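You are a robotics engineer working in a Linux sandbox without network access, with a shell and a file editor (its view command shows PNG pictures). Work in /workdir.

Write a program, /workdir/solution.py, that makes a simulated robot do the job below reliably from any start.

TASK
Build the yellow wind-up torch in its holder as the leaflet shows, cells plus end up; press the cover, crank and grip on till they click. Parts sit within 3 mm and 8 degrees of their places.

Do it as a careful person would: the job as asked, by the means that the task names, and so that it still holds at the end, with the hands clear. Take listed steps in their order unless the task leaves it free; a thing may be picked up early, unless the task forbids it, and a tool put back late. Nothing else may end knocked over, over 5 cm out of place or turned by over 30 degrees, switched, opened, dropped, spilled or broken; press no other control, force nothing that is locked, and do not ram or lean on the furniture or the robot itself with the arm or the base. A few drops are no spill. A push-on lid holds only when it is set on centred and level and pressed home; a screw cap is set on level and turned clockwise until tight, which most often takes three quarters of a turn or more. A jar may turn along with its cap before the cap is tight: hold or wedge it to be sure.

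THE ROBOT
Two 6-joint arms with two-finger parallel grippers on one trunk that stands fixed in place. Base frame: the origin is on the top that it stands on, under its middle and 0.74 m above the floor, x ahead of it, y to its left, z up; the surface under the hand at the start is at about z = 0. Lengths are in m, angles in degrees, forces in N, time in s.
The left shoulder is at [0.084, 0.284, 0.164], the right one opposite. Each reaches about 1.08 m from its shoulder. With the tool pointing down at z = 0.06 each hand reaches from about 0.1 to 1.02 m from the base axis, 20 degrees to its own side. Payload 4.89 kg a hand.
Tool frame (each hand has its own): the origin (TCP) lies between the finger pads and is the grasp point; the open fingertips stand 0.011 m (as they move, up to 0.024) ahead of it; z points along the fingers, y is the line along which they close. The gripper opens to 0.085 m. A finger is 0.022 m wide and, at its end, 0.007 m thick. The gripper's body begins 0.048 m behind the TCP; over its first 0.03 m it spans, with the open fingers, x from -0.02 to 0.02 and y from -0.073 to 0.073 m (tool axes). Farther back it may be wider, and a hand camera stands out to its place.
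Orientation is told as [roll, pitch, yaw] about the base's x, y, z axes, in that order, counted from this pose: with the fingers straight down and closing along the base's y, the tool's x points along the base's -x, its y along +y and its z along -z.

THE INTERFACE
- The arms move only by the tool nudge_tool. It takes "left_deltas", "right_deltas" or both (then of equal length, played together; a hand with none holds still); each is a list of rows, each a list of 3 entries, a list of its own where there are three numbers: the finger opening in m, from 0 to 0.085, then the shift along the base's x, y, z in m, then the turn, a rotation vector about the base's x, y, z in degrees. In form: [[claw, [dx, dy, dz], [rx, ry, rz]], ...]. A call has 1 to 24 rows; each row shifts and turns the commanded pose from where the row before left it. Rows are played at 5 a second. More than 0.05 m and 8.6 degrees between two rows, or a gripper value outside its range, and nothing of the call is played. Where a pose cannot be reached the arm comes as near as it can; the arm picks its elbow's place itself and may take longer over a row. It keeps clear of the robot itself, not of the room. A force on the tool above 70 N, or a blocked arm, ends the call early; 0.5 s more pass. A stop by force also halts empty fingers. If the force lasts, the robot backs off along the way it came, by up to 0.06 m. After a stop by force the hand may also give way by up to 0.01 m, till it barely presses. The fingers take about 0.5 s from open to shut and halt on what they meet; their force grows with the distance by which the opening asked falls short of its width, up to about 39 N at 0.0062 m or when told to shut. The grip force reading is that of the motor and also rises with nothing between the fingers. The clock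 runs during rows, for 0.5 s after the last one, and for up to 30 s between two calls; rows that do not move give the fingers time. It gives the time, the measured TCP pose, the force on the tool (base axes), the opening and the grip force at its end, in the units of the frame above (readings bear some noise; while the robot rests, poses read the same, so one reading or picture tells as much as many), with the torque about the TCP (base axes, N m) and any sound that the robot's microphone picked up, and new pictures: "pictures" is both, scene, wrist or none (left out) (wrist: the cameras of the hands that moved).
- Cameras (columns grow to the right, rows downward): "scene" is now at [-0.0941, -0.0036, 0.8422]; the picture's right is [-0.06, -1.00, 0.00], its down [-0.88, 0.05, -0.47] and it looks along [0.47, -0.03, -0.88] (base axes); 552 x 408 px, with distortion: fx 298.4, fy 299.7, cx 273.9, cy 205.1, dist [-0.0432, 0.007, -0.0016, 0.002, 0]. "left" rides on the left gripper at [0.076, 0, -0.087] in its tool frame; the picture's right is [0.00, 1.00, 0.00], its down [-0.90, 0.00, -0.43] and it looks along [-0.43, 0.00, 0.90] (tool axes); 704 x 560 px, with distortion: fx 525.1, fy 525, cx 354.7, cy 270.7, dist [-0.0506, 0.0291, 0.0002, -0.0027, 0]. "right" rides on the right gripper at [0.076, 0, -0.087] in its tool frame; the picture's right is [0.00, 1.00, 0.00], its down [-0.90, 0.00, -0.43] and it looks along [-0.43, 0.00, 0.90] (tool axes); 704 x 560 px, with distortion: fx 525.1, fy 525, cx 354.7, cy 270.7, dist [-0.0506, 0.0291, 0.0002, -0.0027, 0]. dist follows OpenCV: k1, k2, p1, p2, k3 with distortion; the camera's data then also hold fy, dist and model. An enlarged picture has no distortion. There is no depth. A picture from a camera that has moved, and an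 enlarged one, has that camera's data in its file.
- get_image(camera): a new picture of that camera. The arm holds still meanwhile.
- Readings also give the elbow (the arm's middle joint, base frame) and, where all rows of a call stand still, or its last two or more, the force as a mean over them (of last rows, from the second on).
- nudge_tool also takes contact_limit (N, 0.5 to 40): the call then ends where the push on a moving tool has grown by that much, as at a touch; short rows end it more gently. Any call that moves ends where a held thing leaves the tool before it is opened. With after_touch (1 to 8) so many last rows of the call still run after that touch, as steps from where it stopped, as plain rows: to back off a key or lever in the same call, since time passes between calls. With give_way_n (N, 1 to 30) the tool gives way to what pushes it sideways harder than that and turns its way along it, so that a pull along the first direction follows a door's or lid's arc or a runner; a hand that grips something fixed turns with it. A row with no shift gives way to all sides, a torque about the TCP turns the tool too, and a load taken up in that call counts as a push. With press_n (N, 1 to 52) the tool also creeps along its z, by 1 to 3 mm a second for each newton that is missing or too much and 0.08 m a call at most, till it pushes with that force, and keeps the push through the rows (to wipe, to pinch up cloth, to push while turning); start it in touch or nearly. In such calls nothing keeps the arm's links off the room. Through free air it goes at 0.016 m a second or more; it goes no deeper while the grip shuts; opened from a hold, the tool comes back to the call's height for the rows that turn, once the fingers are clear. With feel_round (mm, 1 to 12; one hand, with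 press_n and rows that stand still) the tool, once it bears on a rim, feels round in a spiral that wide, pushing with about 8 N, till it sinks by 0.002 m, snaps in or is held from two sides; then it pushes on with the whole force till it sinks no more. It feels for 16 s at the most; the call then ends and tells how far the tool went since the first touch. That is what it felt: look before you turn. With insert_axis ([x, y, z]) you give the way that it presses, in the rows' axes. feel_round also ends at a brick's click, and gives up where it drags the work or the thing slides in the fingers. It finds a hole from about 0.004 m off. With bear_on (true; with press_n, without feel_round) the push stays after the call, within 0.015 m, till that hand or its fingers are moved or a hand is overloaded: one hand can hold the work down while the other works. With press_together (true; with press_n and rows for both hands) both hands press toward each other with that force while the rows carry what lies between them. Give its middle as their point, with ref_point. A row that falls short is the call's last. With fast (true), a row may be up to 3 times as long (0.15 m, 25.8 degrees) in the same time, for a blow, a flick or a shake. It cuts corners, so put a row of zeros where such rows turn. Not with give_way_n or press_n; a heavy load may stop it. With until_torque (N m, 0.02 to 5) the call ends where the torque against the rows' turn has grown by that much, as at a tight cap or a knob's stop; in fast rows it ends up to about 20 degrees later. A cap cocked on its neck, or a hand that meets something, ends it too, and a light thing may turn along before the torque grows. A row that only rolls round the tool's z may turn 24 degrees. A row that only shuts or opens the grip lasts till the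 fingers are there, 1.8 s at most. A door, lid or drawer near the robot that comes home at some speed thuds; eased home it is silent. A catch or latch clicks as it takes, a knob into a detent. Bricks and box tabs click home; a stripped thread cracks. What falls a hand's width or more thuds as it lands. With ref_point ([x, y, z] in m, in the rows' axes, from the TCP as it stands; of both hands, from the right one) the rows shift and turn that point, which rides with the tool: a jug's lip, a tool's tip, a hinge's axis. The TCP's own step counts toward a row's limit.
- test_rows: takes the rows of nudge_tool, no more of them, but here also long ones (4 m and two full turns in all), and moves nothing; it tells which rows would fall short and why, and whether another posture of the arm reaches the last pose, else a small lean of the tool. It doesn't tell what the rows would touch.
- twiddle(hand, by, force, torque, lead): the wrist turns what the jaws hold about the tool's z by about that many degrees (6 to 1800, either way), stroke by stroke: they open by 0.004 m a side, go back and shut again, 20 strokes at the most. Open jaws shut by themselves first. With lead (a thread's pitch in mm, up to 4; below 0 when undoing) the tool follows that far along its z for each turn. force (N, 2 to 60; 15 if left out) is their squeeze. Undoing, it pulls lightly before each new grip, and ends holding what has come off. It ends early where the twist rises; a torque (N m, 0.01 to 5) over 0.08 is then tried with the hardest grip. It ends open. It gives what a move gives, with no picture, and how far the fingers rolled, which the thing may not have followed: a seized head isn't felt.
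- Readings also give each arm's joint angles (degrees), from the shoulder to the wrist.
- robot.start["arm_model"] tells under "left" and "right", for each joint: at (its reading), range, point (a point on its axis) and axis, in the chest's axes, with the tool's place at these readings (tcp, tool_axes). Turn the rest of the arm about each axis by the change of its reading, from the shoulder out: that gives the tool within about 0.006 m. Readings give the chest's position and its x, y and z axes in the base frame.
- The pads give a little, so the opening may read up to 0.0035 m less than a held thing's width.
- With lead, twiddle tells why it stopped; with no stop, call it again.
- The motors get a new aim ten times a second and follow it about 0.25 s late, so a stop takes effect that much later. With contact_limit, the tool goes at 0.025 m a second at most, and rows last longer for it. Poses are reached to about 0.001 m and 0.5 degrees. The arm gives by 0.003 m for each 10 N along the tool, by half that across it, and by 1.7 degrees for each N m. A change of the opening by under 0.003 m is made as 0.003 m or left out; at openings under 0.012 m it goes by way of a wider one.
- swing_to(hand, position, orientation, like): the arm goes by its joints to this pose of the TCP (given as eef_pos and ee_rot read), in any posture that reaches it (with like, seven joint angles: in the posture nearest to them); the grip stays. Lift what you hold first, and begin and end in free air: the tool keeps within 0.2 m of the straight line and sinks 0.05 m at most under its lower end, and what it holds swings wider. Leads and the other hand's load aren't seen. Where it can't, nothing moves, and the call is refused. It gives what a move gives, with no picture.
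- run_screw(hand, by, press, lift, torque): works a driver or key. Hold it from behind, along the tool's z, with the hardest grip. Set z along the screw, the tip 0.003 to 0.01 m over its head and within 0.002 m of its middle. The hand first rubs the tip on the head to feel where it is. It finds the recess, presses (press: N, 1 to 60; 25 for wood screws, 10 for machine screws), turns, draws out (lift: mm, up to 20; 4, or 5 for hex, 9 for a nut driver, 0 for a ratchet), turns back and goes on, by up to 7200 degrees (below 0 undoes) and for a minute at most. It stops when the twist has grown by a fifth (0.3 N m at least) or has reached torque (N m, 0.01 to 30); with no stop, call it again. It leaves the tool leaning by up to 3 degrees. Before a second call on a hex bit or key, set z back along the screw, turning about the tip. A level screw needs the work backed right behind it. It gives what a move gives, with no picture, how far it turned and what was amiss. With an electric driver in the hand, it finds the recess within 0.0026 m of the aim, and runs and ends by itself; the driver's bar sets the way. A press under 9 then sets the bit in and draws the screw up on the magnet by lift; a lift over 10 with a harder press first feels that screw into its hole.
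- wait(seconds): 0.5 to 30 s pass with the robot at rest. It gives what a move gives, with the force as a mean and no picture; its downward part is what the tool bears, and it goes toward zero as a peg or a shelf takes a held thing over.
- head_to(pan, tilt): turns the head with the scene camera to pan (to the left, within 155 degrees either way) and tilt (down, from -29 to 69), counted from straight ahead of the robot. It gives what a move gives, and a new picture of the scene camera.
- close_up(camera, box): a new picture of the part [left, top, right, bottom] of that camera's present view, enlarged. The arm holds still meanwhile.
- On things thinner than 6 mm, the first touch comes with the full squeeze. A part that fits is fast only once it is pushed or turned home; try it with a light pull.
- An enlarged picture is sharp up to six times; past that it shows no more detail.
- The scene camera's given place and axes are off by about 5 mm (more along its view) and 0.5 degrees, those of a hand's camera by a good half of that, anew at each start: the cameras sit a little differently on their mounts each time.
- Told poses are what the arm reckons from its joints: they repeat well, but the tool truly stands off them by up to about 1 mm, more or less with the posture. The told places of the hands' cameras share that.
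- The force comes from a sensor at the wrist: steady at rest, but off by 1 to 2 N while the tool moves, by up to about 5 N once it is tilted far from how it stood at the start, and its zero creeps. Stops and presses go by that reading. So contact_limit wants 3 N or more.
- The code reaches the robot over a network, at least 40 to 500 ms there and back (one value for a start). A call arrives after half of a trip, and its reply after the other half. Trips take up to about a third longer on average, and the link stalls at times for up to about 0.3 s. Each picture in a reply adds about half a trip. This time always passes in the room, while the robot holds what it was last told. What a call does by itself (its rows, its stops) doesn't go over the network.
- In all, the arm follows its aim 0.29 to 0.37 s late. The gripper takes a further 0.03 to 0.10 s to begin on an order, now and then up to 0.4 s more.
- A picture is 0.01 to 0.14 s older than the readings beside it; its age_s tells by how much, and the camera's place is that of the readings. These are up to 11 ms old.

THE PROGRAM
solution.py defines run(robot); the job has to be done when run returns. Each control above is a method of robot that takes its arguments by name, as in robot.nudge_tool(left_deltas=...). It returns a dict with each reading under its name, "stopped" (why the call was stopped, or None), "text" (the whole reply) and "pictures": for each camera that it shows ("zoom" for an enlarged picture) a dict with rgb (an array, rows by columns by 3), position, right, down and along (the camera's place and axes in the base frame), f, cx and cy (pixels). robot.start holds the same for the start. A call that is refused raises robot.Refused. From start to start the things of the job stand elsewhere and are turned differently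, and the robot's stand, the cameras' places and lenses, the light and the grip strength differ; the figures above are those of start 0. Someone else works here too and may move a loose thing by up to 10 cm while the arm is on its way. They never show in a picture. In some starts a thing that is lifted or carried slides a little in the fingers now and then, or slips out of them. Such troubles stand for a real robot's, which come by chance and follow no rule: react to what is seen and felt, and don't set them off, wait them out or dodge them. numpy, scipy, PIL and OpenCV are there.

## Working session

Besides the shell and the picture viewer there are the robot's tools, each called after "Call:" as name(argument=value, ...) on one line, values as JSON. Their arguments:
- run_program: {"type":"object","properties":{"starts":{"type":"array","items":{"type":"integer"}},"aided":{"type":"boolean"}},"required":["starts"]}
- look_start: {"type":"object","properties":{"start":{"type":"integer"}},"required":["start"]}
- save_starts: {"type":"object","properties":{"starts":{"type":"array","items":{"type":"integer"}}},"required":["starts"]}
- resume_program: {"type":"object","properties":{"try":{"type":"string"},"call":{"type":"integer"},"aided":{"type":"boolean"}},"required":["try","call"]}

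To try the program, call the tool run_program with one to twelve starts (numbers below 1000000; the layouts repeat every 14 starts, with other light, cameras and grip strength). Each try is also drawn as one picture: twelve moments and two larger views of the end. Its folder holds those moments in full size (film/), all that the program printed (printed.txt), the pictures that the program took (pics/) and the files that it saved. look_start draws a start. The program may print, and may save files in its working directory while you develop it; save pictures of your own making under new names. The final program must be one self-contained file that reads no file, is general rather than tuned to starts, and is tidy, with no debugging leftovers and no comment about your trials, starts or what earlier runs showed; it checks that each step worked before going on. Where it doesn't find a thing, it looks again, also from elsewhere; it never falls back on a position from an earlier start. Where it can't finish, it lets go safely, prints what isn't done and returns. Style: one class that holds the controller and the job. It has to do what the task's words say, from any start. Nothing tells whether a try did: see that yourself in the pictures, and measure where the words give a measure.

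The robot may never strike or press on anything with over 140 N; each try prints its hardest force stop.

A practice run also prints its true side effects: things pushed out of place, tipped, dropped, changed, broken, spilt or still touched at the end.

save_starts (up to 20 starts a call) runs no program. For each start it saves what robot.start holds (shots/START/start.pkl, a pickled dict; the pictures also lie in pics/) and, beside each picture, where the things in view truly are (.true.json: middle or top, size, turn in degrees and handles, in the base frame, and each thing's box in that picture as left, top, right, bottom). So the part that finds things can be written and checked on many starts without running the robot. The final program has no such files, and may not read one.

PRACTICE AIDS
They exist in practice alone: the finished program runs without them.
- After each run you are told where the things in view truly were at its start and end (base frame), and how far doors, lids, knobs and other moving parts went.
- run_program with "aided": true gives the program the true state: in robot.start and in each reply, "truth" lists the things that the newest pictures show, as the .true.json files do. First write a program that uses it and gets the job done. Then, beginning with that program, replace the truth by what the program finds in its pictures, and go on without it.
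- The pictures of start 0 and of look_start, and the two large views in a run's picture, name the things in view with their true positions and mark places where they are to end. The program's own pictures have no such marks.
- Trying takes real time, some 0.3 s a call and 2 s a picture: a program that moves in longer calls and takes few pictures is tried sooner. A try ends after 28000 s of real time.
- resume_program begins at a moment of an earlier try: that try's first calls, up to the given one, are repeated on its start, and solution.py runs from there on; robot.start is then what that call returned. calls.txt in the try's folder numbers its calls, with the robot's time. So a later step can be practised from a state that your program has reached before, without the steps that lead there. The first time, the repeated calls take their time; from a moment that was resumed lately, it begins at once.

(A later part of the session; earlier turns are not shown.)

```bash
cd /workdir && cat src/10_head.py src/60_motion.py src/50_grasps.py
```

```text
"""Builds the wind-up torch in its holder, step by step as the leaflet shows.

Poses are 4 x 4 matrices in the base frame. A hand's frame has its origin at the TCP, z up along
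the fingers and y along their closing line. One arm works while the other is parked out of the way.
"""
import itertools
from types import SimpleNamespace

import cv2
import numpy as np
from scipy import ndimage
from scipy.optimize import least_squares
from scipy.spatial import cKDTree
from scipy.spatial.transform import Rotation

DEBUG = False
MM = 0.001
UP = np.array([0.0, 0.0, 1.0])
HANDS = ("left", "right")
ARMS = list(itertools.product(HANDS, (False, True)))


def frame(position=(0, 0, 0), yaw=0.0, pitch=0.0, roll=0.0):
    pose = np.eye(4)
    pose[:3, :3] = Rotation.from_euler("xyz", [roll, pitch, yaw], degrees=True).as_matrix()
    pose[:3, 3] = position
    return pose


def moved(pose, shift):
    result = pose.copy()
    result[:3, 3] += shift
    return result


def apply(pose, points):
    return np.asarray(points) @ pose[:3, :3].T + pose[:3, 3]


def inverse(pose):
    return np.linalg.inv(pose)


def yaw_of(pose):
    return np.degrees(np.arctan2(pose[1, 0], pose[0, 0]))


def tilt_of(pose):
    return np.degrees(np.arccos(np.clip(pose[2, 2], -1, 1)))


def wrapped(angle, period=360.0):
    return (angle + period / 2) % period - period / 2


def unit(vectors):
    return vectors / (np.linalg.norm(vectors, axis=-1, keepdims=True) + 1e-12)


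def difference(pose, goal):
    """The shift and the rotation vector (degrees) that take pose to goal."""
    turn = Rotation.from_matrix(goal[:3, :3] @ pose[:3, :3].T).as_rotvec(degrees=True)
    return goal[:3, 3] - pose[:3, 3], turn


class TorchBuilder:
    """Finds the parts, plans the arms' motions and carries out the leaflet's steps."""

    def __init__(self, robot):
        self.robot = robot
        self.reading = robot.start
        self.opening = {hand: FULL_OPENING for hand in HANDS}
        self.hand = None
        self.leaflet = None
        self.scene_error = self.first_edges = None
        self.random = np.random.default_rng(0)
        self.lenses = robot.start["pictures"]
        self.mounts = {hand: inverse(self.pose(hand)) @ camera_of(self.lenses[hand]) for hand in HANDS}
        self.calibrated = set()
        self.poses, self.last_seen = {}, {}
        self.built = []
        self.held = self.held_width = self.in_hand = self.sight_bias = None
        self.snaps = 0
        self.shunned = []

    # Readings

    def pose(self, hand=None):
        hand = hand or self.hand
        roll, pitch, yaw = self.reading[hand + "_ee_rot"]
        return frame(self.reading[hand + "_eef_pos"], yaw, pitch, roll)

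    def joints(self, hand):
        return np.delete(self.reading[hand + "_joint angles"], 2)

    def state(self):
        return state_from_joints(self.hand, self.joints(self.hand))

    def flipped(self):
        return self.joints(self.hand)[4] < 0

    def force(self):
        return np.array(self.reading[self.hand + "_contact_force"])

    def width(self):
        return self.reading[self.hand + "_gripper_width"]

    # Planning

    def leaflet_slab(self):
        sheet = self.poses["holder"] @ self.leaflet @ LEAFLET_LEAN
        return slab(sheet @ frame((0.1, 0, 0.152)), (0.2, 0.43, 0.304), 0, 0.008)

    def obstacles(self, hand, other_joints=PARKED):
        other = HANDS[hand == "left"]
        foot = ARM_BASE * MIRROR[other]
        result = [*MAST, *bay_round(self.poses["holder"]), self.leaflet_slab(),
                  rod(foot * (1, 1, 0), foot * (1, 1, 1.45), 0.062, 0.006)]
        for start, end, radius in arm_links(other, other_joints)[0]:
            extra = 0.7 * radius * unit(end[0] - start[0])
            result.append(rod(start[0] - extra, end[0] + extra, radius, 0.008))
        tool = arm_links(other, other_joints)[1][0]
        result.append(slab(tool @ frame((-0.035, 0, 0.06)), (0.16, 0.15, 0.17), 0.03, 0.01))
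        return result

    def clearance(self, hand, states, obstacles, low, spheres, reaching=False):
        """For each state the least gap between arm and obstacles. The low ones count for wrist and hand only,
        and not for fingers that are reaching in between them."""
        joints = joints_from_states(hand, states)
        gaps = np.full(len(joints), -1.0)
        valid = ~np.isnan(joints[:, 0])
        if valid.any():
            capsules, poses = arm_links(hand, joints[valid])
            arm, arm_radii = capsule_spheres(capsules)
            tool = np.einsum("nij,mj->nmi", poses[:, :3, :3], spheres[:, :3]) + poses[:, None, :3, 3]
            centres, radii = np.hstack([arm, tool]), np.hstack([arm_radii, spheres[:, 3]])
            foot = ARM_BASE * MIRROR[hand]
            pedestals = [rod(foot * (1, 1, 0), foot * (1, 1, 1.45), 0.062, 0.006), *FEET]
            counted = np.hstack([np.arange(len(arm_radii)) >= 28, (spheres[:, 2] > 0.05) | (not reaching)])
            outer = (slab_distances(obstacles, centres).min(axis=2) - radii).min(axis=1)
            near = (slab_distances(pedestals, centres[:, 35:]).min(axis=2) - radii[35:]).min(axis=1)
            lower = (slab_distances(low, centres[:, counted]).min(axis=2) - radii[counted]).min(axis=1)
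            own = np.linalg.norm(centres[:, 35:, None] - arm[:, None, :14], axis=3)
            own = (own - radii[35:, None] - arm_radii[:14]).min(axis=(1, 2)) - 0.008
            slack = np.hstack([np.repeat([0, 0.002, 0.007], [28, 14, 7]), spheres[:, 4]]) + 0.004
            gaps[valid] = np.min([outer, near, lower, own, zone_gaps(hand, centres, radii - slack)], axis=0)
        return gaps

    @staticmethod
    def steps_between(start, end):
        change = np.abs(end - start)
        count = max(np.linalg.norm(change[:3]) / 0.012, change[3:5].max() / 2.5, change[5] / 7, 1)
        return np.linspace(start, end, int(np.ceil(count)) + 1)[1:]

    def route(self, goal, is_free, samples):
        """Corner states of a free path from the present state, found by two trees growing together."""
        start = self.state()

        def reach(source, target):
            steps = self.steps_between(source, target)
            done = 0
            for first in range(0, len(steps), 12):
                free = is_free(steps[first:first + 12])
                done += int(np.argmin(np.append(free, False)))
                if not free.all():
                    break
            return done == len(steps), steps[done - 1] if done else None

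        if reach(start, goal)[0]:
            return [goal]
        trees = [[[start]], [[goal]]]
        for turn, target in enumerate(samples):
            joined = []
            for tree in trees[::1 if turn % 2 else -1]:
                branch = min(tree, key=lambda path: np.linalg.norm((path[-1] - target) * STATE_WEIGHTS))
                arrived, last = reach(branch[-1], target)
                if last is None:
                    break
                tree.append(branch + [last])
                target = last
                joined.append(arrived)
            if len(joined) == 2 and joined[1]:
                path = trees[0][-1] + trees[1][-1][-2::-1]
                corners, index = [], 0
                while index < len(path) - 1:
                    index = next(k for k in range(len(path) - 1, index, -1)
                                 if k == index + 1 or reach(path[index], path[k])[0])
                    corners.append(path[index])
                return corners
        return []

    def path_to(self, goal, opening, onward=()):
        """The hand's poses along a free path to a state, such that the arm can also go on to some further
        poses; None if there is none."""
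        hand, ends = self.hand, np.array([self.state(), goal])
        obstacles, low = self.obstacles(hand), self.low_obstacles()
        spheres = np.vstack([hand_spheres(opening), self.load_spheres()])
        gaps = self.clearance(hand, ends, obstacles, low, spheres)
        if gaps[1] < -0.004:
            return None
        level = (180, -90) if self.flipped() else (0, 90)
        for margin, widening in ((0.002, 0.15), (0.008, 0.15), (0.014, 0.1), (0, 0)):
            def is_free(states):
                away = np.linalg.norm((states[:, None] - ends) * STATE_WEIGHTS, axis=2)
                least = np.minimum((gaps - 0.002 + widening * away).min(axis=1), margin)
                return self.clearance(hand, states, obstacles, low, spheres) >= least

            samples = self.random.uniform([-0.04, -0.34, 0.085, 0, 0, -170], [0.34, 0.34, 0.14, 0, 0, 170], (250, 6))
            samples[:, 3:5] = np.array([level, level, *ends[:, 3:5]])[self.random.integers(4, size=len(samples))]
            states = [ends[0]]
            for corner in self.route(goal, is_free, samples):
                steps = self.steps_between(states[-1], corner)
                stride = 1 if abs(corner[5] - states[-1][5]) > 4 * len(steps) else 2
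                states += [*steps[::-stride][::-1], corner]
            if len(states) > 1:
                path = arm_links(hand, joints_from_states(hand, states[1:]))[1]
                if self.playable([*path[::-(len(path) // 20 + 1)][::-1], *onward], opening):
                    return path
        return None

    def playable(self, poses, opening):
        """Asks the robot whether the working arm can follow some poses."""
        rows = [[float(opening), *(part.tolist() for part in difference(*pair))]
                for pair in zip([self.pose(), *poses], poses)]
        try:
            text = self.robot.test_rows(**{self.hand + "_deltas": rows})["text"]
        except self.robot.Refused:
            return False
        self.say("  test_rows", len(rows), text[:150]) if "fall short" in text else 0
        return "fall short" not in text

    # Moving

    def nudge(self, rows, **options):
        """Plays rows of (shift, turn) with the present opening; ends at the first stop."""
        rows = [[float(self.opening[self.hand]), [float(v) for v in shift], [float(v) for v in turn]]
                for shift, turn in rows]
        for first in range(0, len(rows), 24):
            self.reading = self.robot.nudge_tool(**{self.hand + "_deltas": rows[first:first + 24]}, **options)
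            self.snaps += "snap" in str(self.reading.get("heard"))
            self.say("heard", self.reading.get("heard"), "stopped", self.reading["stopped"]) if self.reading.get("heard") or self.reading["stopped"] else 0
            if self.reading["stopped"]:
                break
        return self.reading["stopped"]

    @staticmethod
    def rows_along(poses, step=0.04):
        rows = []
        for pose, following in zip(poses, poses[1:]):
            shift, turn = difference(pose, following)
            count = int(np.ceil(max(np.linalg.norm(shift) / step, np.linalg.norm(turn) / 8, 1e-6)))
            rows += [(shift / count, turn / count)] * count
        return rows

    def move(self, goal, step=0.04, **options):
        return self.nudge(self.rows_along([self.pose(), goal], step), **options)

    def rest(self, seconds=0.5):
        self.reading = self.robot.wait(seconds=seconds)

    def swing(self, hand, joints):
        pose = arm_links(hand, joints)[1][0]
        self.reading = self.robot.swing_to(
            hand=hand, position=pose[:3, 3].tolist(), like=np.insert(joints, 2, 0).tolist(),
            orientation=Rotation.from_matrix(pose[:3, :3]).as_euler("xyz", degrees=True).tolist())
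        if self.reading["stopped"]:
            raise RuntimeError(f"the {hand} arm was stopped: {self.reading['stopped']}")

    def swing_through(self, hand, waypoints):
        for joints in waypoints:
            start = self.joints(hand)
            change = np.abs(joints - start)
            count = int(np.ceil(max(change[4] / 61, change[:4].max() / 75, 1e-6)))
            for step in np.linspace(start, joints, count + 1)[1:]:
                self.swing(hand, step)

    def park_both(self):
        for hand in HANDS:
            self.swing_through(hand, [np.array([20, 0, 40, 40, 90, 0.0]), PARKED])

    def park(self):
        if self.hand:
            self.leave_table()
            self.swing_through(self.hand, [PARKED])
            self.hand = None

    def leave_table(self):
        way = WAY_OUT[self.flipped()]
        if not self.travel_to_state(state_from_joints(self.hand, way[-1])):
            raise RuntimeError(f"the {self.hand} arm found no way back from the table")
        self.swing_through(self.hand, way[-2::-1])

    def use_arm(self, hand, flipped):
        """Brings an arm over the table in the given posture, after parking the other one."""
        if hand == self.hand and flipped == self.flipped():
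            return
        if hand == self.hand:
            self.leave_table()
        else:
            self.park()
            self.hand = hand
            self.swing_through(hand, WAY_OUT[flipped][:1])
        self.swing_through(hand, WAY_OUT[flipped][1:])

    def state_at(self, pose):
        return state_from_pose(self.hand, pose, self.flipped())

    def travel(self, goal, onward=()):
        return self.travel_to_state(self.state_at(goal), onward)

    def travel_to_state(self, goal, onward=()):
        """Takes the working hand to a state along a free path; tells whether it got there."""
        path = self.path_to(goal, self.opening[self.hand], onward)
        if path is None or self.nudge(self.rows_along([self.pose(), *path], 0.02 if self.held else 0.04)):
            self.say("travel failed", "no path" if path is None else "stopped", goal * 1000)
            return False
        if 0.004 < np.linalg.norm(difference(self.pose(), path[-1])[0]) < 0.015:
            self.say("travel made up", difference(self.pose(), path[-1])[0] * 1000)
            self.rest()
            self.move(path[-1], contact_limit=6)
        shift, turn = difference(self.pose(), path[-1])
        self.say("travel fell short", shift * 1000, turn) if np.linalg.norm(shift) >= 0.004 or np.linalg.norm(turn) >= 2 else 0
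        return np.linalg.norm(shift) < 0.004 and np.linalg.norm(turn) < 2

    def glide(self, goal, step=0.04, via=(), **options):
        """Moves straight to a pose and trims what is left over; tells whether it got there."""
        if self.nudge(self.rows_along([self.pose(), *via, goal], step) + [STILL], **options):
            return False
        for _ in range(2):
            shift, turn = difference(self.pose(), goal)
            if np.linalg.norm(shift) > 4 * MM or np.linalg.norm(turn) > 3:
                return False
            shift, turn = on_grid(shift, SHIFT_GRID), on_grid(turn, TURN_GRID)
            if not shift.any() and not turn.any():
                break
            if self.nudge([(shift, turn), STILL], **options):
                return False
        return True

    def aim(self, goal, point):
        """Leans the hand by a hair, so that a point of it comes to lie plumb with where a pose would have it."""
        (x, y, _), lever = apply(goal, point) - apply(self.pose(), point), -(self.pose()[:3, :3] @ point)[2]
        turn = np.clip(on_grid(np.degrees([y / lever, -x / lever, 0]), TURN_GRID), -1, 1)
        if turn.any():
            self.nudge([(np.zeros(3), turn), STILL])

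    def lower(self, depth, limit, step=MM):
        """Goes straight down by up to depth, till the push has grown by limit; tells whether it met something."""
        return bool(self.nudge([(-step * UP, np.zeros(3))] * max(1, round(depth / step)) + [STILL], contact_limit=limit))

    def rise(self, height, step=0.02):
        return self.move(moved(self.pose(), height * UP), step)

    def set_fingers(self, opening):
        self.opening[self.hand] = min(opening, FULL_OPENING)
        self.nudge([STILL] * 3)


# Taking hold of a part however it lies, and setting it down nearer to upright.

PITCHES = np.arange(-90, 91, 3)
UPS = circle(1, 360)[:, ::-1] * (-1, 1)
BODY = np.vstack([hand_spheres(0.04)[:3, :4], (0, 0, 0.1, 0.042), (0, 0, 0.26, 0.046)])
BODY_DEPTHS = (BODY[:, 3:] + 0.005 - BODY[:, :3:2] @ UPS[PITCHES].T).max(axis=0)


def resting_pitches(outline):
    """For each whole degree of pitch about y, the pitch to which a body with an outline about its centre rolls."""
    heights = -(outline @ UPS.T).min(axis=0)
    following = (np.arange(360) + np.argmin([np.roll(heights, 1), heights - 1e-9, np.roll(heights, -1)], axis=0) - 1) % 360
    for _ in range(8):
        following = following[following]
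    return following


def settings(entry, in_hand, width):
    """For each pitch of the hand at which a held part may be let go on the table: how far from upright it will
    then lie (a long part on its flank counts double), how risky that is, and from what height it has to fall."""
    points = apply(in_hand, entry.cloud)[:, ::2]
    outline = points[cv2.convexHull(np.float32(points), returnPoints=False).ravel()]
    rests = resting_pitches(outline - points.mean(axis=0))
    tilts = np.degrees(np.arccos(np.clip(UPS[rests] @ in_hand[::2, 2], -1, 1)))
    tilts = tilts * (tilts > UPRIGHT) + 90 * entry.large * np.abs(UPS[rests] @ in_hand[::2, 1])
    tilts = np.mean([tilts[PITCHES + error] for error in (-8, -4, 0, 4, 8)], axis=0)
    lowest, tips = [(corners @ UPS[PITCHES].T).min(axis=0) for corners in (outline, fingertips(width, width)[:, ::2])]
    falls = lowest - np.minimum(tips, -BODY_DEPTHS)
    risks = np.abs(wrapped(rests[PITCHES] - PITCHES)) / 8 + np.abs(PITCHES - 8) / 30 + 3 * np.logaddexp(0, falls / MM + 1)
    return tilts, risks, falls.clip(0)


def pinch_at(points):
    """For a part's points in the frame of a hand, the middle and the width of what the pads would close on and
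    how far inside their rims they would touch it; None unless that is a pair of faces opposite each other."""
    inside = np.min([0.011 - np.abs(points[:, 0]), points[:, 2], 0.033 - points[:, 2]], axis=0)
    under, near = inside > 0, points[inside > -2 * MM, 1]
    if not under.any() or points[:, 2].max() > 0.03:
        return None
    ends = points[under, 1].min(), points[under, 1].max()
    faces = [under & (np.abs(points[:, 1] - end) < 0.4 * MM) for end in ends]
    patch = (np.minimum(*(points[face, ::2].max(axis=0) for face in faces))
             - np.maximum(*(points[face, ::2].min(axis=0) for face in faces)))
    depth = min(inside[face].mean() for face in faces)
    if not 4 * MM < np.ptp(ends) > np.ptp(near) - 1.2 * MM or patch.min() < 0 or patch.max() < 2.2 * MM or depth < 0.6 * MM:
        return None
    return np.mean(ends), np.ptp(ends), min(depth, patch.max() / 2)


def pinches(entry, pose, others, random, count):
    """Poses of the hand, drawn by chance, that pinch a part in any attitude among the points of other things;
    each with the width held, how firmly, and the fingers' gap from those things."""
    points = apply(pose, cloud_of(entry.rough, MM * (1 + entry.large)))
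    others = others[(cKDTree(points).query(others, distance_upper_bound=0.04)[0] < 1) & (others[:, 2] > points[:, 2].min() - 0.01)]
    steps = 4 if entry.period else 24
    axes = np.vstack([np.column_stack([circle(1, steps), np.zeros(steps)]), UP, -UP]) @ pose[:3, :3].T
    axes = axes[(np.abs(axes[:, 2]) < 0.8) & (np.ptp(points @ axes.T, axis=0) < FULL_OPENING - TAKING_PLAY)]
    chances = np.exp(-10 * axes[:, 2] ** 2)
    for axis in random.choice(axes, count, p=chances / chances.sum()) if len(axes) else ():
        hand, level = np.eye(4), unit(np.cross(axis, UP))
        hand[:3, :3] = np.column_stack([level, axis, np.cross(level, axis)])
        hand = hand @ frame(pitch=random.choice([random.uniform(-48, 66), random.normal(0, 5)], p=(0.85, 0.15)))
        local, around = points @ hand[:3, :3], others @ hand[:3, :3]
        spot = (random.choice(local) + random.uniform((-0.012, 0, -0.016), (0.012, 0, 0))) * (1, 0, 1)
        for _ in range(4):
            found = pinch_at(local - spot)
            if not found:
                break
            middle, width, depth = found
            centre = spot + (0, middle, tip_depth(width))
            floor = apply(hand, fingertips(width, width + TIGHT_PLAY) + centre)[:, 2].min()
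            gap = finger_distances(around - centre, width, width + TIGHT_PLAY).min(initial=floor + MM)
            lack = max(0.6 * MM - gap, 0.8 * MM - floor)
            if lack <= 0:
                yield hand @ frame(centre), width, depth, gap
                break
            spot[2] += lack / hand[2, 2] + random.uniform(0, 1.5 * MM)


def touch_risks(gaps):
    return np.where(gaps > 0.3 * MM, 12 * np.exp(-np.abs(gaps) / (1.2 * MM)), np.inf)


def extent(entry, pose):
    points = apply(pose, entry.cloud)
    return points.min(axis=0), points.max(axis=0)


def grounded(entry, attitude):
    """The pose in which a part with an attitude touches the table, with its middle over the origin."""
    low, high = extent(entry, attitude)
    return moved(attitude, -np.append((low + high)[:2] / 2, low[2]))
```

```bash
cd /workdir && cat src/40_vision.py src/45_survey.py
```

```text
# Fitting shapes to pictures by their edges. A spread tells how freely a pose may shift along and turn about
# the base's axes (mm, then degrees).

LEVEL, FREE = (2, 2, 0.05, 0.02, 0.02, 2), (3, 3, 3, 5, 5, 3)
UPRIGHT = 15
DIRECTIONS = 12


def make_view(rgb, camera, focal, centre):
    """A picture without distortion, with its camera's pose and its colour gradients."""
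    image = cv2.GaussianBlur(np.sqrt(rgb.astype(np.float32) + 4), (0, 0), 0.9)
    image *= 10 / np.median(image)
    slopes = [cv2.Sobel(image, cv2.CV_32F, dx, 1 - dx, scale=1 / 8) for dx in (1, 0)]
    return SimpleNamespace(rgb=rgb, camera=camera, focal=focal, centre=np.array(centre), slopes=slopes, hidden=[],
                           faint=max(0.03, 2.5 * float(np.median(np.linalg.norm(slopes[0], axis=2)))))


def reduced(view, factor):
    rgb = cv2.resize(view.rgb, None, fx=1 / factor, fy=1 / factor, interpolation=cv2.INTER_AREA)
    result = make_view(rgb, view.camera, view.focal / factor, (view.centre + 0.5) / factor - 0.5)
    result.hidden = view.hidden
    return result


def project(view, points):
    local = apply(inverse(view.camera), points)
    return local[..., :2] / np.maximum(local[..., 2:], MM) * view.focal + view.centre


def back_project(view, pixel, height):
    ray = view.camera[:3, :3] @ np.append((pixel - view.centre) / view.focal, 1)
    return view.camera[:3, 3] + ray * (height - view.camera[2, 3]) / ray[2]


def pixel_size(view, point):
    return np.linalg.norm(point - view.camera[:3, 3]) / view.focal


def in_picture(view, pixels):
    return ((pixels > 3) & (pixels < np.array(view.rgb.shape[1::-1]) - 4)).all(axis=-1)


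def sample(image, pixels):
    pixels = np.asarray(pixels, np.float32)
    return cv2.remap(image, pixels[..., 0], pixels[..., 1], cv2.INTER_LINEAR, borderMode=cv2.BORDER_CONSTANT)


def unhidden(eye, points, triangles):
    """Tells for each point whether no triangle lies between it and the eye."""
    corners, result = triangles - eye, [np.zeros(0, bool)]
    sides = np.cross(np.roll(corners, -1, axis=1), np.roll(corners, -2, axis=1))
    volumes = (sides[:, 0] * corners[:, 0]).sum(axis=1)
    solid = np.abs(volumes) > 1e-13
    sides, bearings = (sides[solid] / volumes[solid, None, None]).transpose(1, 0, 2), unit(corners[solid])
    middles = unit(bearings.sum(axis=1))
    widths = np.linalg.norm(bearings - middles[:, None], axis=2).max(axis=1)
    for first in range(0, len(points), 128):
        rays = points[first:first + 128] - eye
        middle = unit(rays.mean(axis=0))
        near = np.linalg.norm(middles - middle, axis=1) < widths + np.linalg.norm(unit(rays) - middle, axis=1).max()
        u, v, w = sides[:, near] @ rays.T
        behind = u + v + w > 1 + 0.3 * MM / np.linalg.norm(rays, axis=1)
        result.append(~((np.minimum(np.minimum(u, v), w) >= 0) & behind).any(axis=0))
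    return np.concatenate(result)


def edge_marks(view, shape, pose, count=500):
    """Points, in the shape's frame, along the creases and outlines that the view should show."""
    eye = apply(inverse(pose), view.camera[:3, 3])
    start, end, first, second = np.moveaxis(shape.edges, 1, 0)
    facing = [((eye - start) * normal).sum(axis=1) > 0 for normal in (first, second)]
    outline = facing[0] != facing[1]
    index = np.flatnonzero(outline | (facing[0] & ((first * second).sum(axis=1) < 0.87)))
    ends = project(view, apply(pose, shape.edges[index, :2]))
    lengths = np.linalg.norm(ends[:, 1] - ends[:, 0], axis=1)
    near = (ends.max(axis=1) > 0).all(axis=1) & (ends.min(axis=1) < view.rgb.shape[1::-1]).all(axis=1)
    sums = np.cumsum(np.append(0, lengths * near))
    spacing = max(sums[-1] / count, 1.5)
    spots = np.arange(0.5, sums[-1], spacing)
    which = np.searchsorted(sums, spots) - 1
    index, share = index[which], (spots - sums[which]) / lengths[which]
    points = start[index] + share[:, None] * (end - start)[index]
    tangents = unit(ends[which, 1] - ends[which, 0])
    triangles = np.concatenate([shape.triangles, *(apply(inverse(pose), other) for other in view.hidden)])
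    seen = in_picture(view, project(view, apply(pose, points))) & unhidden(eye, points, triangles)
    return SimpleNamespace(points=points[seen], normals=tangents[seen, ::-1] * (1, -1), index=index[seen],
                           share=share[seen], weights=np.where(outline[index[seen]], 1.0, 0.6), spacing=spacing)


def edge_strength(slopes, normals):
    """How strongly the picture changes along the normals, and not across them."""
    x, y = normals[..., :1], normals[..., 1:]
    return np.maximum(np.linalg.norm(slopes[0] * x + slopes[1] * y, axis=-1)
                      - np.linalg.norm(slopes[1] * x - slopes[0] * y, axis=-1), 0)


def edge_offsets(view, marks, pose, reach):
    """For each mark the way in pixels to the likeliest edge, its weight, and the pixels per metre of shift."""
    points = apply(pose, marks.points)
    pixels = project(view, points)
    steps = np.arange(-reach - 1, reach + 2)
    spots = pixels[:, None] + steps[:, None] * marks.normals[:, None]
    strength = edge_strength([sample(slope, spots) for slope in view.slopes], marks.normals[:, None])
    before, middle, after = strength[:, :-2], strength[:, 1:-1], strength[:, 2:]
    clarity = middle ** 2 / (middle ** 2 + (2 * view.faint) ** 2) * ((middle > before) & (middle >= after))
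    best = np.arange(len(points)), (clarity * np.exp(-(steps[1:-1] / reach) ** 2)).argmax(axis=1)
    bend = np.minimum(before[best] - 2 * middle[best] + after[best], -1e-9)
    offsets = steps[1:-1][best[1]] + np.clip(0.5 * (before[best] - after[best]) / bend, -0.5, 0.5)
    depth = (points - view.camera[:3, 3]) @ view.camera[:3, 2]
    gain = np.column_stack([marks.normals * view.focal, -((pixels - view.centre) * marks.normals).sum(axis=1)])
    weights = marks.weights * clarity[best] / (1 + (offsets / (0.4 * reach)) ** 2) ** 2
    return SimpleNamespace(points=points, offsets=offsets, weights=weights, clarity=clarity[best],
                           gain=gain @ view.camera[:3, :3].T / depth[:, None])


def twisted(pose, twist):
    """A pose after a shift and a turn (radians) about its origin."""
    result = moved(pose, twist[:3])
    result[:3, :3] = Rotation.from_rotvec(twist[3:]).as_matrix() @ pose[:3, :3]
    return result


def twist_gain(found, pose):
    return np.hstack([found.gain, np.cross(found.points - pose[:3, 3], found.gain)])


def support(views, shape, pose):
    """The share of a shape's visible edges that the views bear out."""
    hits = total = 1e-9
    for view in views:
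        marks = edge_marks(view, shape, pose)
        if len(marks.points):
            found = edge_offsets(view, marks, pose, 3)
            hits += marks.weights @ (found.clarity * np.exp(-(found.offsets / 1.5) ** 2))
            total += marks.weights.sum()
    return hits / max(total, 20)


def refine(views, shape, pose, spread, reaches=(6, 4, 3, 2, 2)):
    """Draws a pose onto the views' edges."""
    scale = np.array(spread, float) * np.repeat([MM, np.pi / 180], 3)
    total = np.zeros(6)
    for round_, reach in enumerate(np.repeat(reaches, 2)):
        if round_ % 4 == 0:
            marks = [edge_marks(view, shape, pose) for view in views]
        matrix, vector = 40 * np.eye(6), -40 * total
        for view, mark in zip(views, marks):
            if len(mark.points):
                found = edge_offsets(view, mark, pose, reach)
                gain = twist_gain(found, pose) * scale
                matrix += gain.T @ (gain * found.weights[:, None])
                vector += gain.T @ (found.offsets * found.weights)
        step = np.linalg.solve(matrix, vector)
        total += step
        pose = twisted(pose, step * scale)
    return pose


def map_cells(pixels, normals):
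    """The direction, row and column under which the edge maps hold some edges."""
    directions = np.rint(np.arctan2(normals[:, 1], normals[:, 0]) / np.pi * DIRECTIONS).astype(int) % DIRECTIONS
    return (directions, *np.rint(pixels).astype(int).T[::-1])


def edge_maps(view):
    if not hasattr(view, "maps"):
        maps = []
        for normal in circle(1, 2 * DIRECTIONS)[:DIRECTIONS].astype(np.float32):
            strength = edge_strength(view.slopes, normal)
            clarity = strength ** 2 / (strength ** 2 + (2 * view.faint) ** 2)
            maps.append(clarity * strength / (cv2.dilate(strength, np.ones((3, 3))) + 1e-6))
        view.maps = np.array(maps)
    return view.maps


def candidates(view, shape, poses, reach, peaks=1):
    """Shifts some poses level by up to reach (m) to where they suit the view; gives (pose, score), the best first."""
    size = pixel_size(view, poses[0][:3, 3])
    if reach / size > 45:
        return candidates(reduced(view, 2), shape, poses, reach, peaks)
    span = int(np.ceil(reach / size))
    maps = np.pad(edge_maps(view), ((0, 0), (span, span), (span, span)), constant_values=0.1)
    fits, away = [(poses[0], 0.0)], 0.02 * np.linspace(-1, 1, 2 * span + 1) ** 2
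    for pose in poses:
        marks = edge_marks(view, shape, pose, 300)
        if len(marks.points) < 20:
            continue
        points = apply(pose, marks.points)
        scores = sum(weight * maps[k, v:v + 2 * span + 1, u:u + 2 * span + 1]
                     for k, v, u, weight in zip(*map_cells(project(view, points), marks.normals), marks.weights))
        scores = cv2.GaussianBlur(scores, (0, 0), 0.7) / marks.weights.sum() - away - away[:, None]
        middle = points.mean(axis=0)
        for peak in summits(scores, 5)[:peaks]:
            spot = back_project(view, project(view, middle) + peak[::-1] - span, middle[2])
            fits.append((moved(pose, spot - middle), scores[tuple(peak)]))
    return sorted(fits, key=lambda fit: -fit[1])


def summits(values, width):
    """The indices at which an array is highest within a width, the highest first."""
    peaks = np.argwhere(values == ndimage.maximum_filter(values, width))
    return peaks[np.argsort(-values[tuple(peaks.T)])]


def search(view, shape, poses, reach):
    return candidates(view, shape, poses, reach)[0]


def distinct(entry, fits, count, gap):
    """The first few poses of some fits that differ by more than a gap."""
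    points, poses = corners_of(entry) * (1 if entry.period else UP), []
    for pose, _ in fits:
        if len(poses) < count and all(np.abs(apply(pose, points) - apply(other, points)).max() > gap for other in poses):
            poses.append(pose)
    return poses


def coarsened(view, pose, size):
    """The view with pixels that span about size (mm) at a pose."""
    factor = size * MM / pixel_size(view, pose[:3, 3])
    return reduced(view, factor) if factor > 1.2 else view


def turned(pose, yaws):
    return [pose @ frame(yaw=yaw) for yaw in yaws]


def corners_of(entry, margin=0.0):
    extra = np.array([margin, margin, 0])
    return np.array(list(itertools.product(*zip(entry.low - extra, entry.high + extra))))


def turns_of(entry, limit, spacing=1.5 * MM):
    """Yaws within a limit, so close together that the thing's ends move by about the spacing."""
    if not entry.period:
        return [0.0]
    step = np.degrees(spacing / np.abs(corners_of(entry)[:, :2]).max())
    return step * np.arange(-round(limit / step), round(limit / step) + 1)


def is_close(view, pose):
    return pixel_size(view, pose[:3, 3]) < 0.3 * MM


def settle(view, entry, pose, spread):
    """From a pose that is right to a millimetre or so to the exact one, and how well that fits."""
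    medium = coarsened(view, pose, 0.22)
    shape, teeth = (entry.shape, entry.teeth) if is_close(view, pose) else (entry.afar, 0)
    spread = np.array(spread) * (1, 1, 1, 1, 1, bool(entry.period or teeth or tilt_of(pose) > UPRIGHT))
    pose = search(medium, shape, turned(pose, np.arange(-3, 3) * 60 / teeth if teeth else [0]), 1.5 * MM)[0]
    pose = refine([medium], shape, pose, spread, (3,) if teeth else (5, 4, 3))
    pose = search(view, shape, [pose], 0.5 * MM)[0]
    pose = refine([view], shape, pose, spread, (4, 3, 2, 2))
    return pose, support([medium], shape, pose)


def match(view, entry, pose, reach, turn, spread=LEVEL):
    """Finds a thing within reach (m) and turn (degrees) of a pose; gives its pose and how well that fits."""
    poses = [twisted(pose, np.append(np.zeros(5), np.radians(yaw))) for yaw in turns_of(entry, turn)]
    close = is_close(view, pose)
    fits = candidates(coarsened(view, pose, 0.5), entry.rough if close else entry.afar, poses, reach, 3)
    fits = [fit for fit in fits if fit[1] >= 0.8 * fits[0][1]]
    return max((settle(view, entry, pose, spread) for pose in distinct(entry, fits, 3 if close else 1, 1.5 * MM)),
               key=lambda fit: fit[1])


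def fit_mount(mount, pads, sightings):
    """The camera's mount and the holder's level pose that best suit what the camera saw: the pose of the
    finger pads in its own frame, and pairs of the hand's pose and the holder's pose in its own frame."""
    first = sightings[0][0] @ mount @ sightings[0][1]

    def poses(values):
        return (twisted(mount, values[:6] * np.repeat([3 * MM, 0.007], 3)),
                frame((*(first[:2, 3] + values[6:8] * MM), 0), yaw_of(first) + values[8]))

    def misfit(values):
        trial, holder = poses(values)
        errors = [values[:6], np.hstack(difference(trial @ pads, np.eye(4))) / (0.3 * MM, 0.1 * MM, 0.7 * MM, 1, 1, 0.3)]
        errors += [np.hstack(difference(hand @ trial @ seen, holder)) / np.repeat([0.3 * MM, 0.4], 3)
                   for hand, seen in sightings]
        return np.concatenate(errors)

    return poses(least_squares(misfit, np.zeros(9), loss="soft_l1", f_scale=2).x)


def camera_of(picture):
    camera = frame(picture["position"])
    camera[:3, :3] = Rotation.from_matrix(np.transpose([picture[k] for k in ("right", "down", "along")])).as_matrix()
    return camera


def enlarge(robot, name, lens, camera, points):
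    """An enlarged view that holds some points, as far as the camera sees them."""
    size = np.array(lens["rgb"].shape[1::-1])
    pixels = project(SimpleNamespace(camera=camera, focal=lens["f"], centre=np.array([lens["cx"], lens["cy"]])), points)
    low, high = np.clip(pixels.min(axis=0), 0, size), np.clip(pixels.max(axis=0), 0, size)
    half = size / 2 * np.clip(((high - low + 8) / size).max(), 1 / (6 if name == "scene" else 3.5), 1)
    middle = np.clip((low + high) / 2, half, size - half)
    picture = robot.close_up(camera=name, box=[int(v) for v in (*(middle - half), *(middle + half))])["pictures"]["zoom"]
    return make_view(picture["rgb"], camera, picture["f"], (picture["cx"], picture["cy"]))


# Finding things anywhere on the table.

def overhead(views, low, high, size=0.7 * MM):
    """One view straight down on a stretch of the table, from views that were taken from the same place."""
    camera = frame(views[0].camera[:3, 3], roll=180)
    x, y = np.meshgrid(np.arange(low[0], high[0], size), np.arange(high[1], low[1], -size))
    rgb, inside = np.zeros((*x.shape, 3), np.uint8), np.zeros(x.shape)
    for view in views:
        view = coarsened(view, frame(view.camera[:3, 3] * (1, 1, 0)), 0.7 * size / MM)
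        pixels = project(view, np.dstack([x, y, 0 * x]))
        margin = np.minimum(pixels, np.array(view.rgb.shape[1::-1]) - 1 - pixels).min(axis=2)
        rgb[margin > inside] = sample(view.rgb, pixels)[margin > inside]
        inside = np.maximum(inside, margin)
    rgb[inside <= 0] = np.median(rgb[inside > 0], axis=0)
    view = make_view(rgb, camera, camera[2, 3] / size, ((camera[0, 3] - low[0]) / size, (high[1] - camera[1, 3]) / size))
    view.free = ndimage.binary_erosion(inside > 0, iterations=3)
    view.tints = tints_of(view)
    return view


def tints_of(view):
    """Brightness, redness and blueness, as logarithms of their ratios to those of the view's free table."""
    logs = np.log(cv2.GaussianBlur(view.rgb.astype(np.float32), (0, 0), 0.8) + 12)
    logs -= np.median(logs[view.free], axis=0)
    return np.dstack([logs.mean(axis=2), logs[..., 0] - logs[..., 1], logs[..., 2] - logs[..., 1]])


def silhouette(view, triangles, margin=0.0):
    """The pixels that some triangles cover, widened by a margin (m)."""
    mask = np.zeros(view.rgb.shape[:2], np.uint8)
    for corners in np.rint(project(view, triangles)).clip(-9999, 9999).astype(np.int32):
        cv2.fillConvexPoly(mask, corners, 1)
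    return cv2.distanceTransform(1 - mask, cv2.DIST_L2, 3) <= margin * view.focal / view.camera[2, 3]


def hide(view, triangles, margin):
    """Marks something as known: it may hide other things, and none of them is looked for there."""
    view.hidden = [*view.hidden, triangles]
    view.free &= ~silhouette(view, triangles, margin)


def likeness(tints, entry):
    return np.max([np.exp(-(((tints - mean) / scatter) ** 2).sum(axis=-1) / 2) for mean, scatter in entry.tints], axis=0)


def guesses(view, entry, count=6):
    """Rough poses of a thing at the spots of an overhead view where its colour is strongest."""
    length, middle = (entry.high - entry.low)[:2].max(), (entry.high + entry.low) / 2
    span = length * view.focal / view.camera[2, 3]
    cue = likeness(view.tints, entry) * view.free
    if likeness(np.zeros(3), entry) > 0.01:
        cue *= cv2.dilate(edge_maps(view).max(axis=0), np.ones((5, 5))) ** 3
    cue = cv2.GaussianBlur(cue, (0, 0), span / 4)
    for peak in [peak for peak in summits(cue, int(0.7 * span))[:count] if cue[tuple(peak)] > 0.03]:
        spot = frame(back_project(view, peak[::-1], middle[2]) * (1, 1, 0))
        yaws = turns_of(entry, entry.period / 2, max(1.5 * MM, length / 45))
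        poses = [pose @ frame(-middle * (1, 1, 0)) for pose in turned(spot, yaws)]
        yield search(coarsened(view, spot, length / MM / 70), entry.afar, poses, length / 4 + 4 * MM)[0]


def match_either_way(view, entry, pose, reach, turn, spread=LEVEL):
    """Like match, but a thing with unlike ends may also lie the other way round."""
    fits = [match(view, entry, pose, reach, turn, spread)]
    if entry.period == 360:
        other = fits[0][0] @ frame((entry.low + entry.high) * (1, 1, 0), 180)
        fits.append(match(view, entry, other, 8 * MM, 3, spread))
    if DEBUG and len(fits) > 1: DEBUG.append(('ways', fits[0][1], fits[1][1]))
    return max(fits, key=lambda fit: fit[1])


def recognise(view, entry, poses, spread=LEVEL):
    """The best of some rough poses, made exact, at which a thing's edges and colours are there; else None."""
    best, best_merit = None, 0.0
    for pose in poses:
        pose, score = match_either_way(view, entry, pose, (11 if entry.large else 3) * MM, 3, spread)
        covered = silhouette(view, apply(pose, entry.rough.triangles))
        seen = covered & view.free
        colour = likeness(view.tints[seen], entry).mean() if seen.sum() > 0.2 * covered.sum() else 0
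        merit = score * min(1.0, colour / 0.4) * in_picture(view, project(view, apply(pose, corners_of(entry)))).all()
        if DEBUG: DEBUG.append((pose, score, colour, merit))
        if merit > max(0.4, best_merit):
            best, best_merit = pose, merit
        if best_merit > 0.62 and not DEBUG:
            break
    return best


def find_loose(view, names, earlier):
    """The poses of some things that stand upright in an overhead view, or in the slots of the rest."""
    poses = {}

    def look_for(name, seeds):
        pose = recognise(view, KINDS[name], seeds) if name in names and name not in poses else None
        if pose is not None:
            poses[name] = pose
            for other in ("board", "lens") if name == "rest" else ():
                look_for(other, [pose @ slot for slot in SLOTS])
            hide(view, apply(pose, KINDS[name].rough.triangles), 2 * MM)

    for name, pose in earlier.items():
        look_for(name, [pose])
    for name in names:
        look_for(name, guesses(view, KINDS[name]))
    return poses


def find_holder(view):
    """The holder's pose; its height, which follows from its size, tells how far off the camera's height is."""
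    entry, spread = KINDS["holder"], (3, 3, 8, 0.02, 0.02, 2)
    pose = recognise(view, entry, guesses(view, entry))
    if pose is None:
        return None
    spots = [back_project(view, project(view, pose[:3, 3]), height * MM) for height in (-20, -10, 0, 10, 20)]
    fits = [match_either_way(view, entry, frame(spot, yaw_of(pose)), 2 * MM, 0, spread) for spot in spots]
    return max(fits, key=lambda fit: fit[1])[0]


def find_leaflet(wide, holder):
    """The leaflet stands at the holder's side and faces it; its pose is that of its lower edge."""
    seed = holder @ frame((0, 0.21, 0), 90)
    view = overhead([wide], seed[:2, 3] - 0.4, seed[:2, 3] + 0.4, 3 * MM)
    view.hidden = [ROBOT_SHAPE.triangles]
    pose, score = search(view, LEAFLET_FOOT, turned(seed, np.arange(-14, 14.1, 0.7)), 0.1)
    return pose if score > 0.35 else None
```

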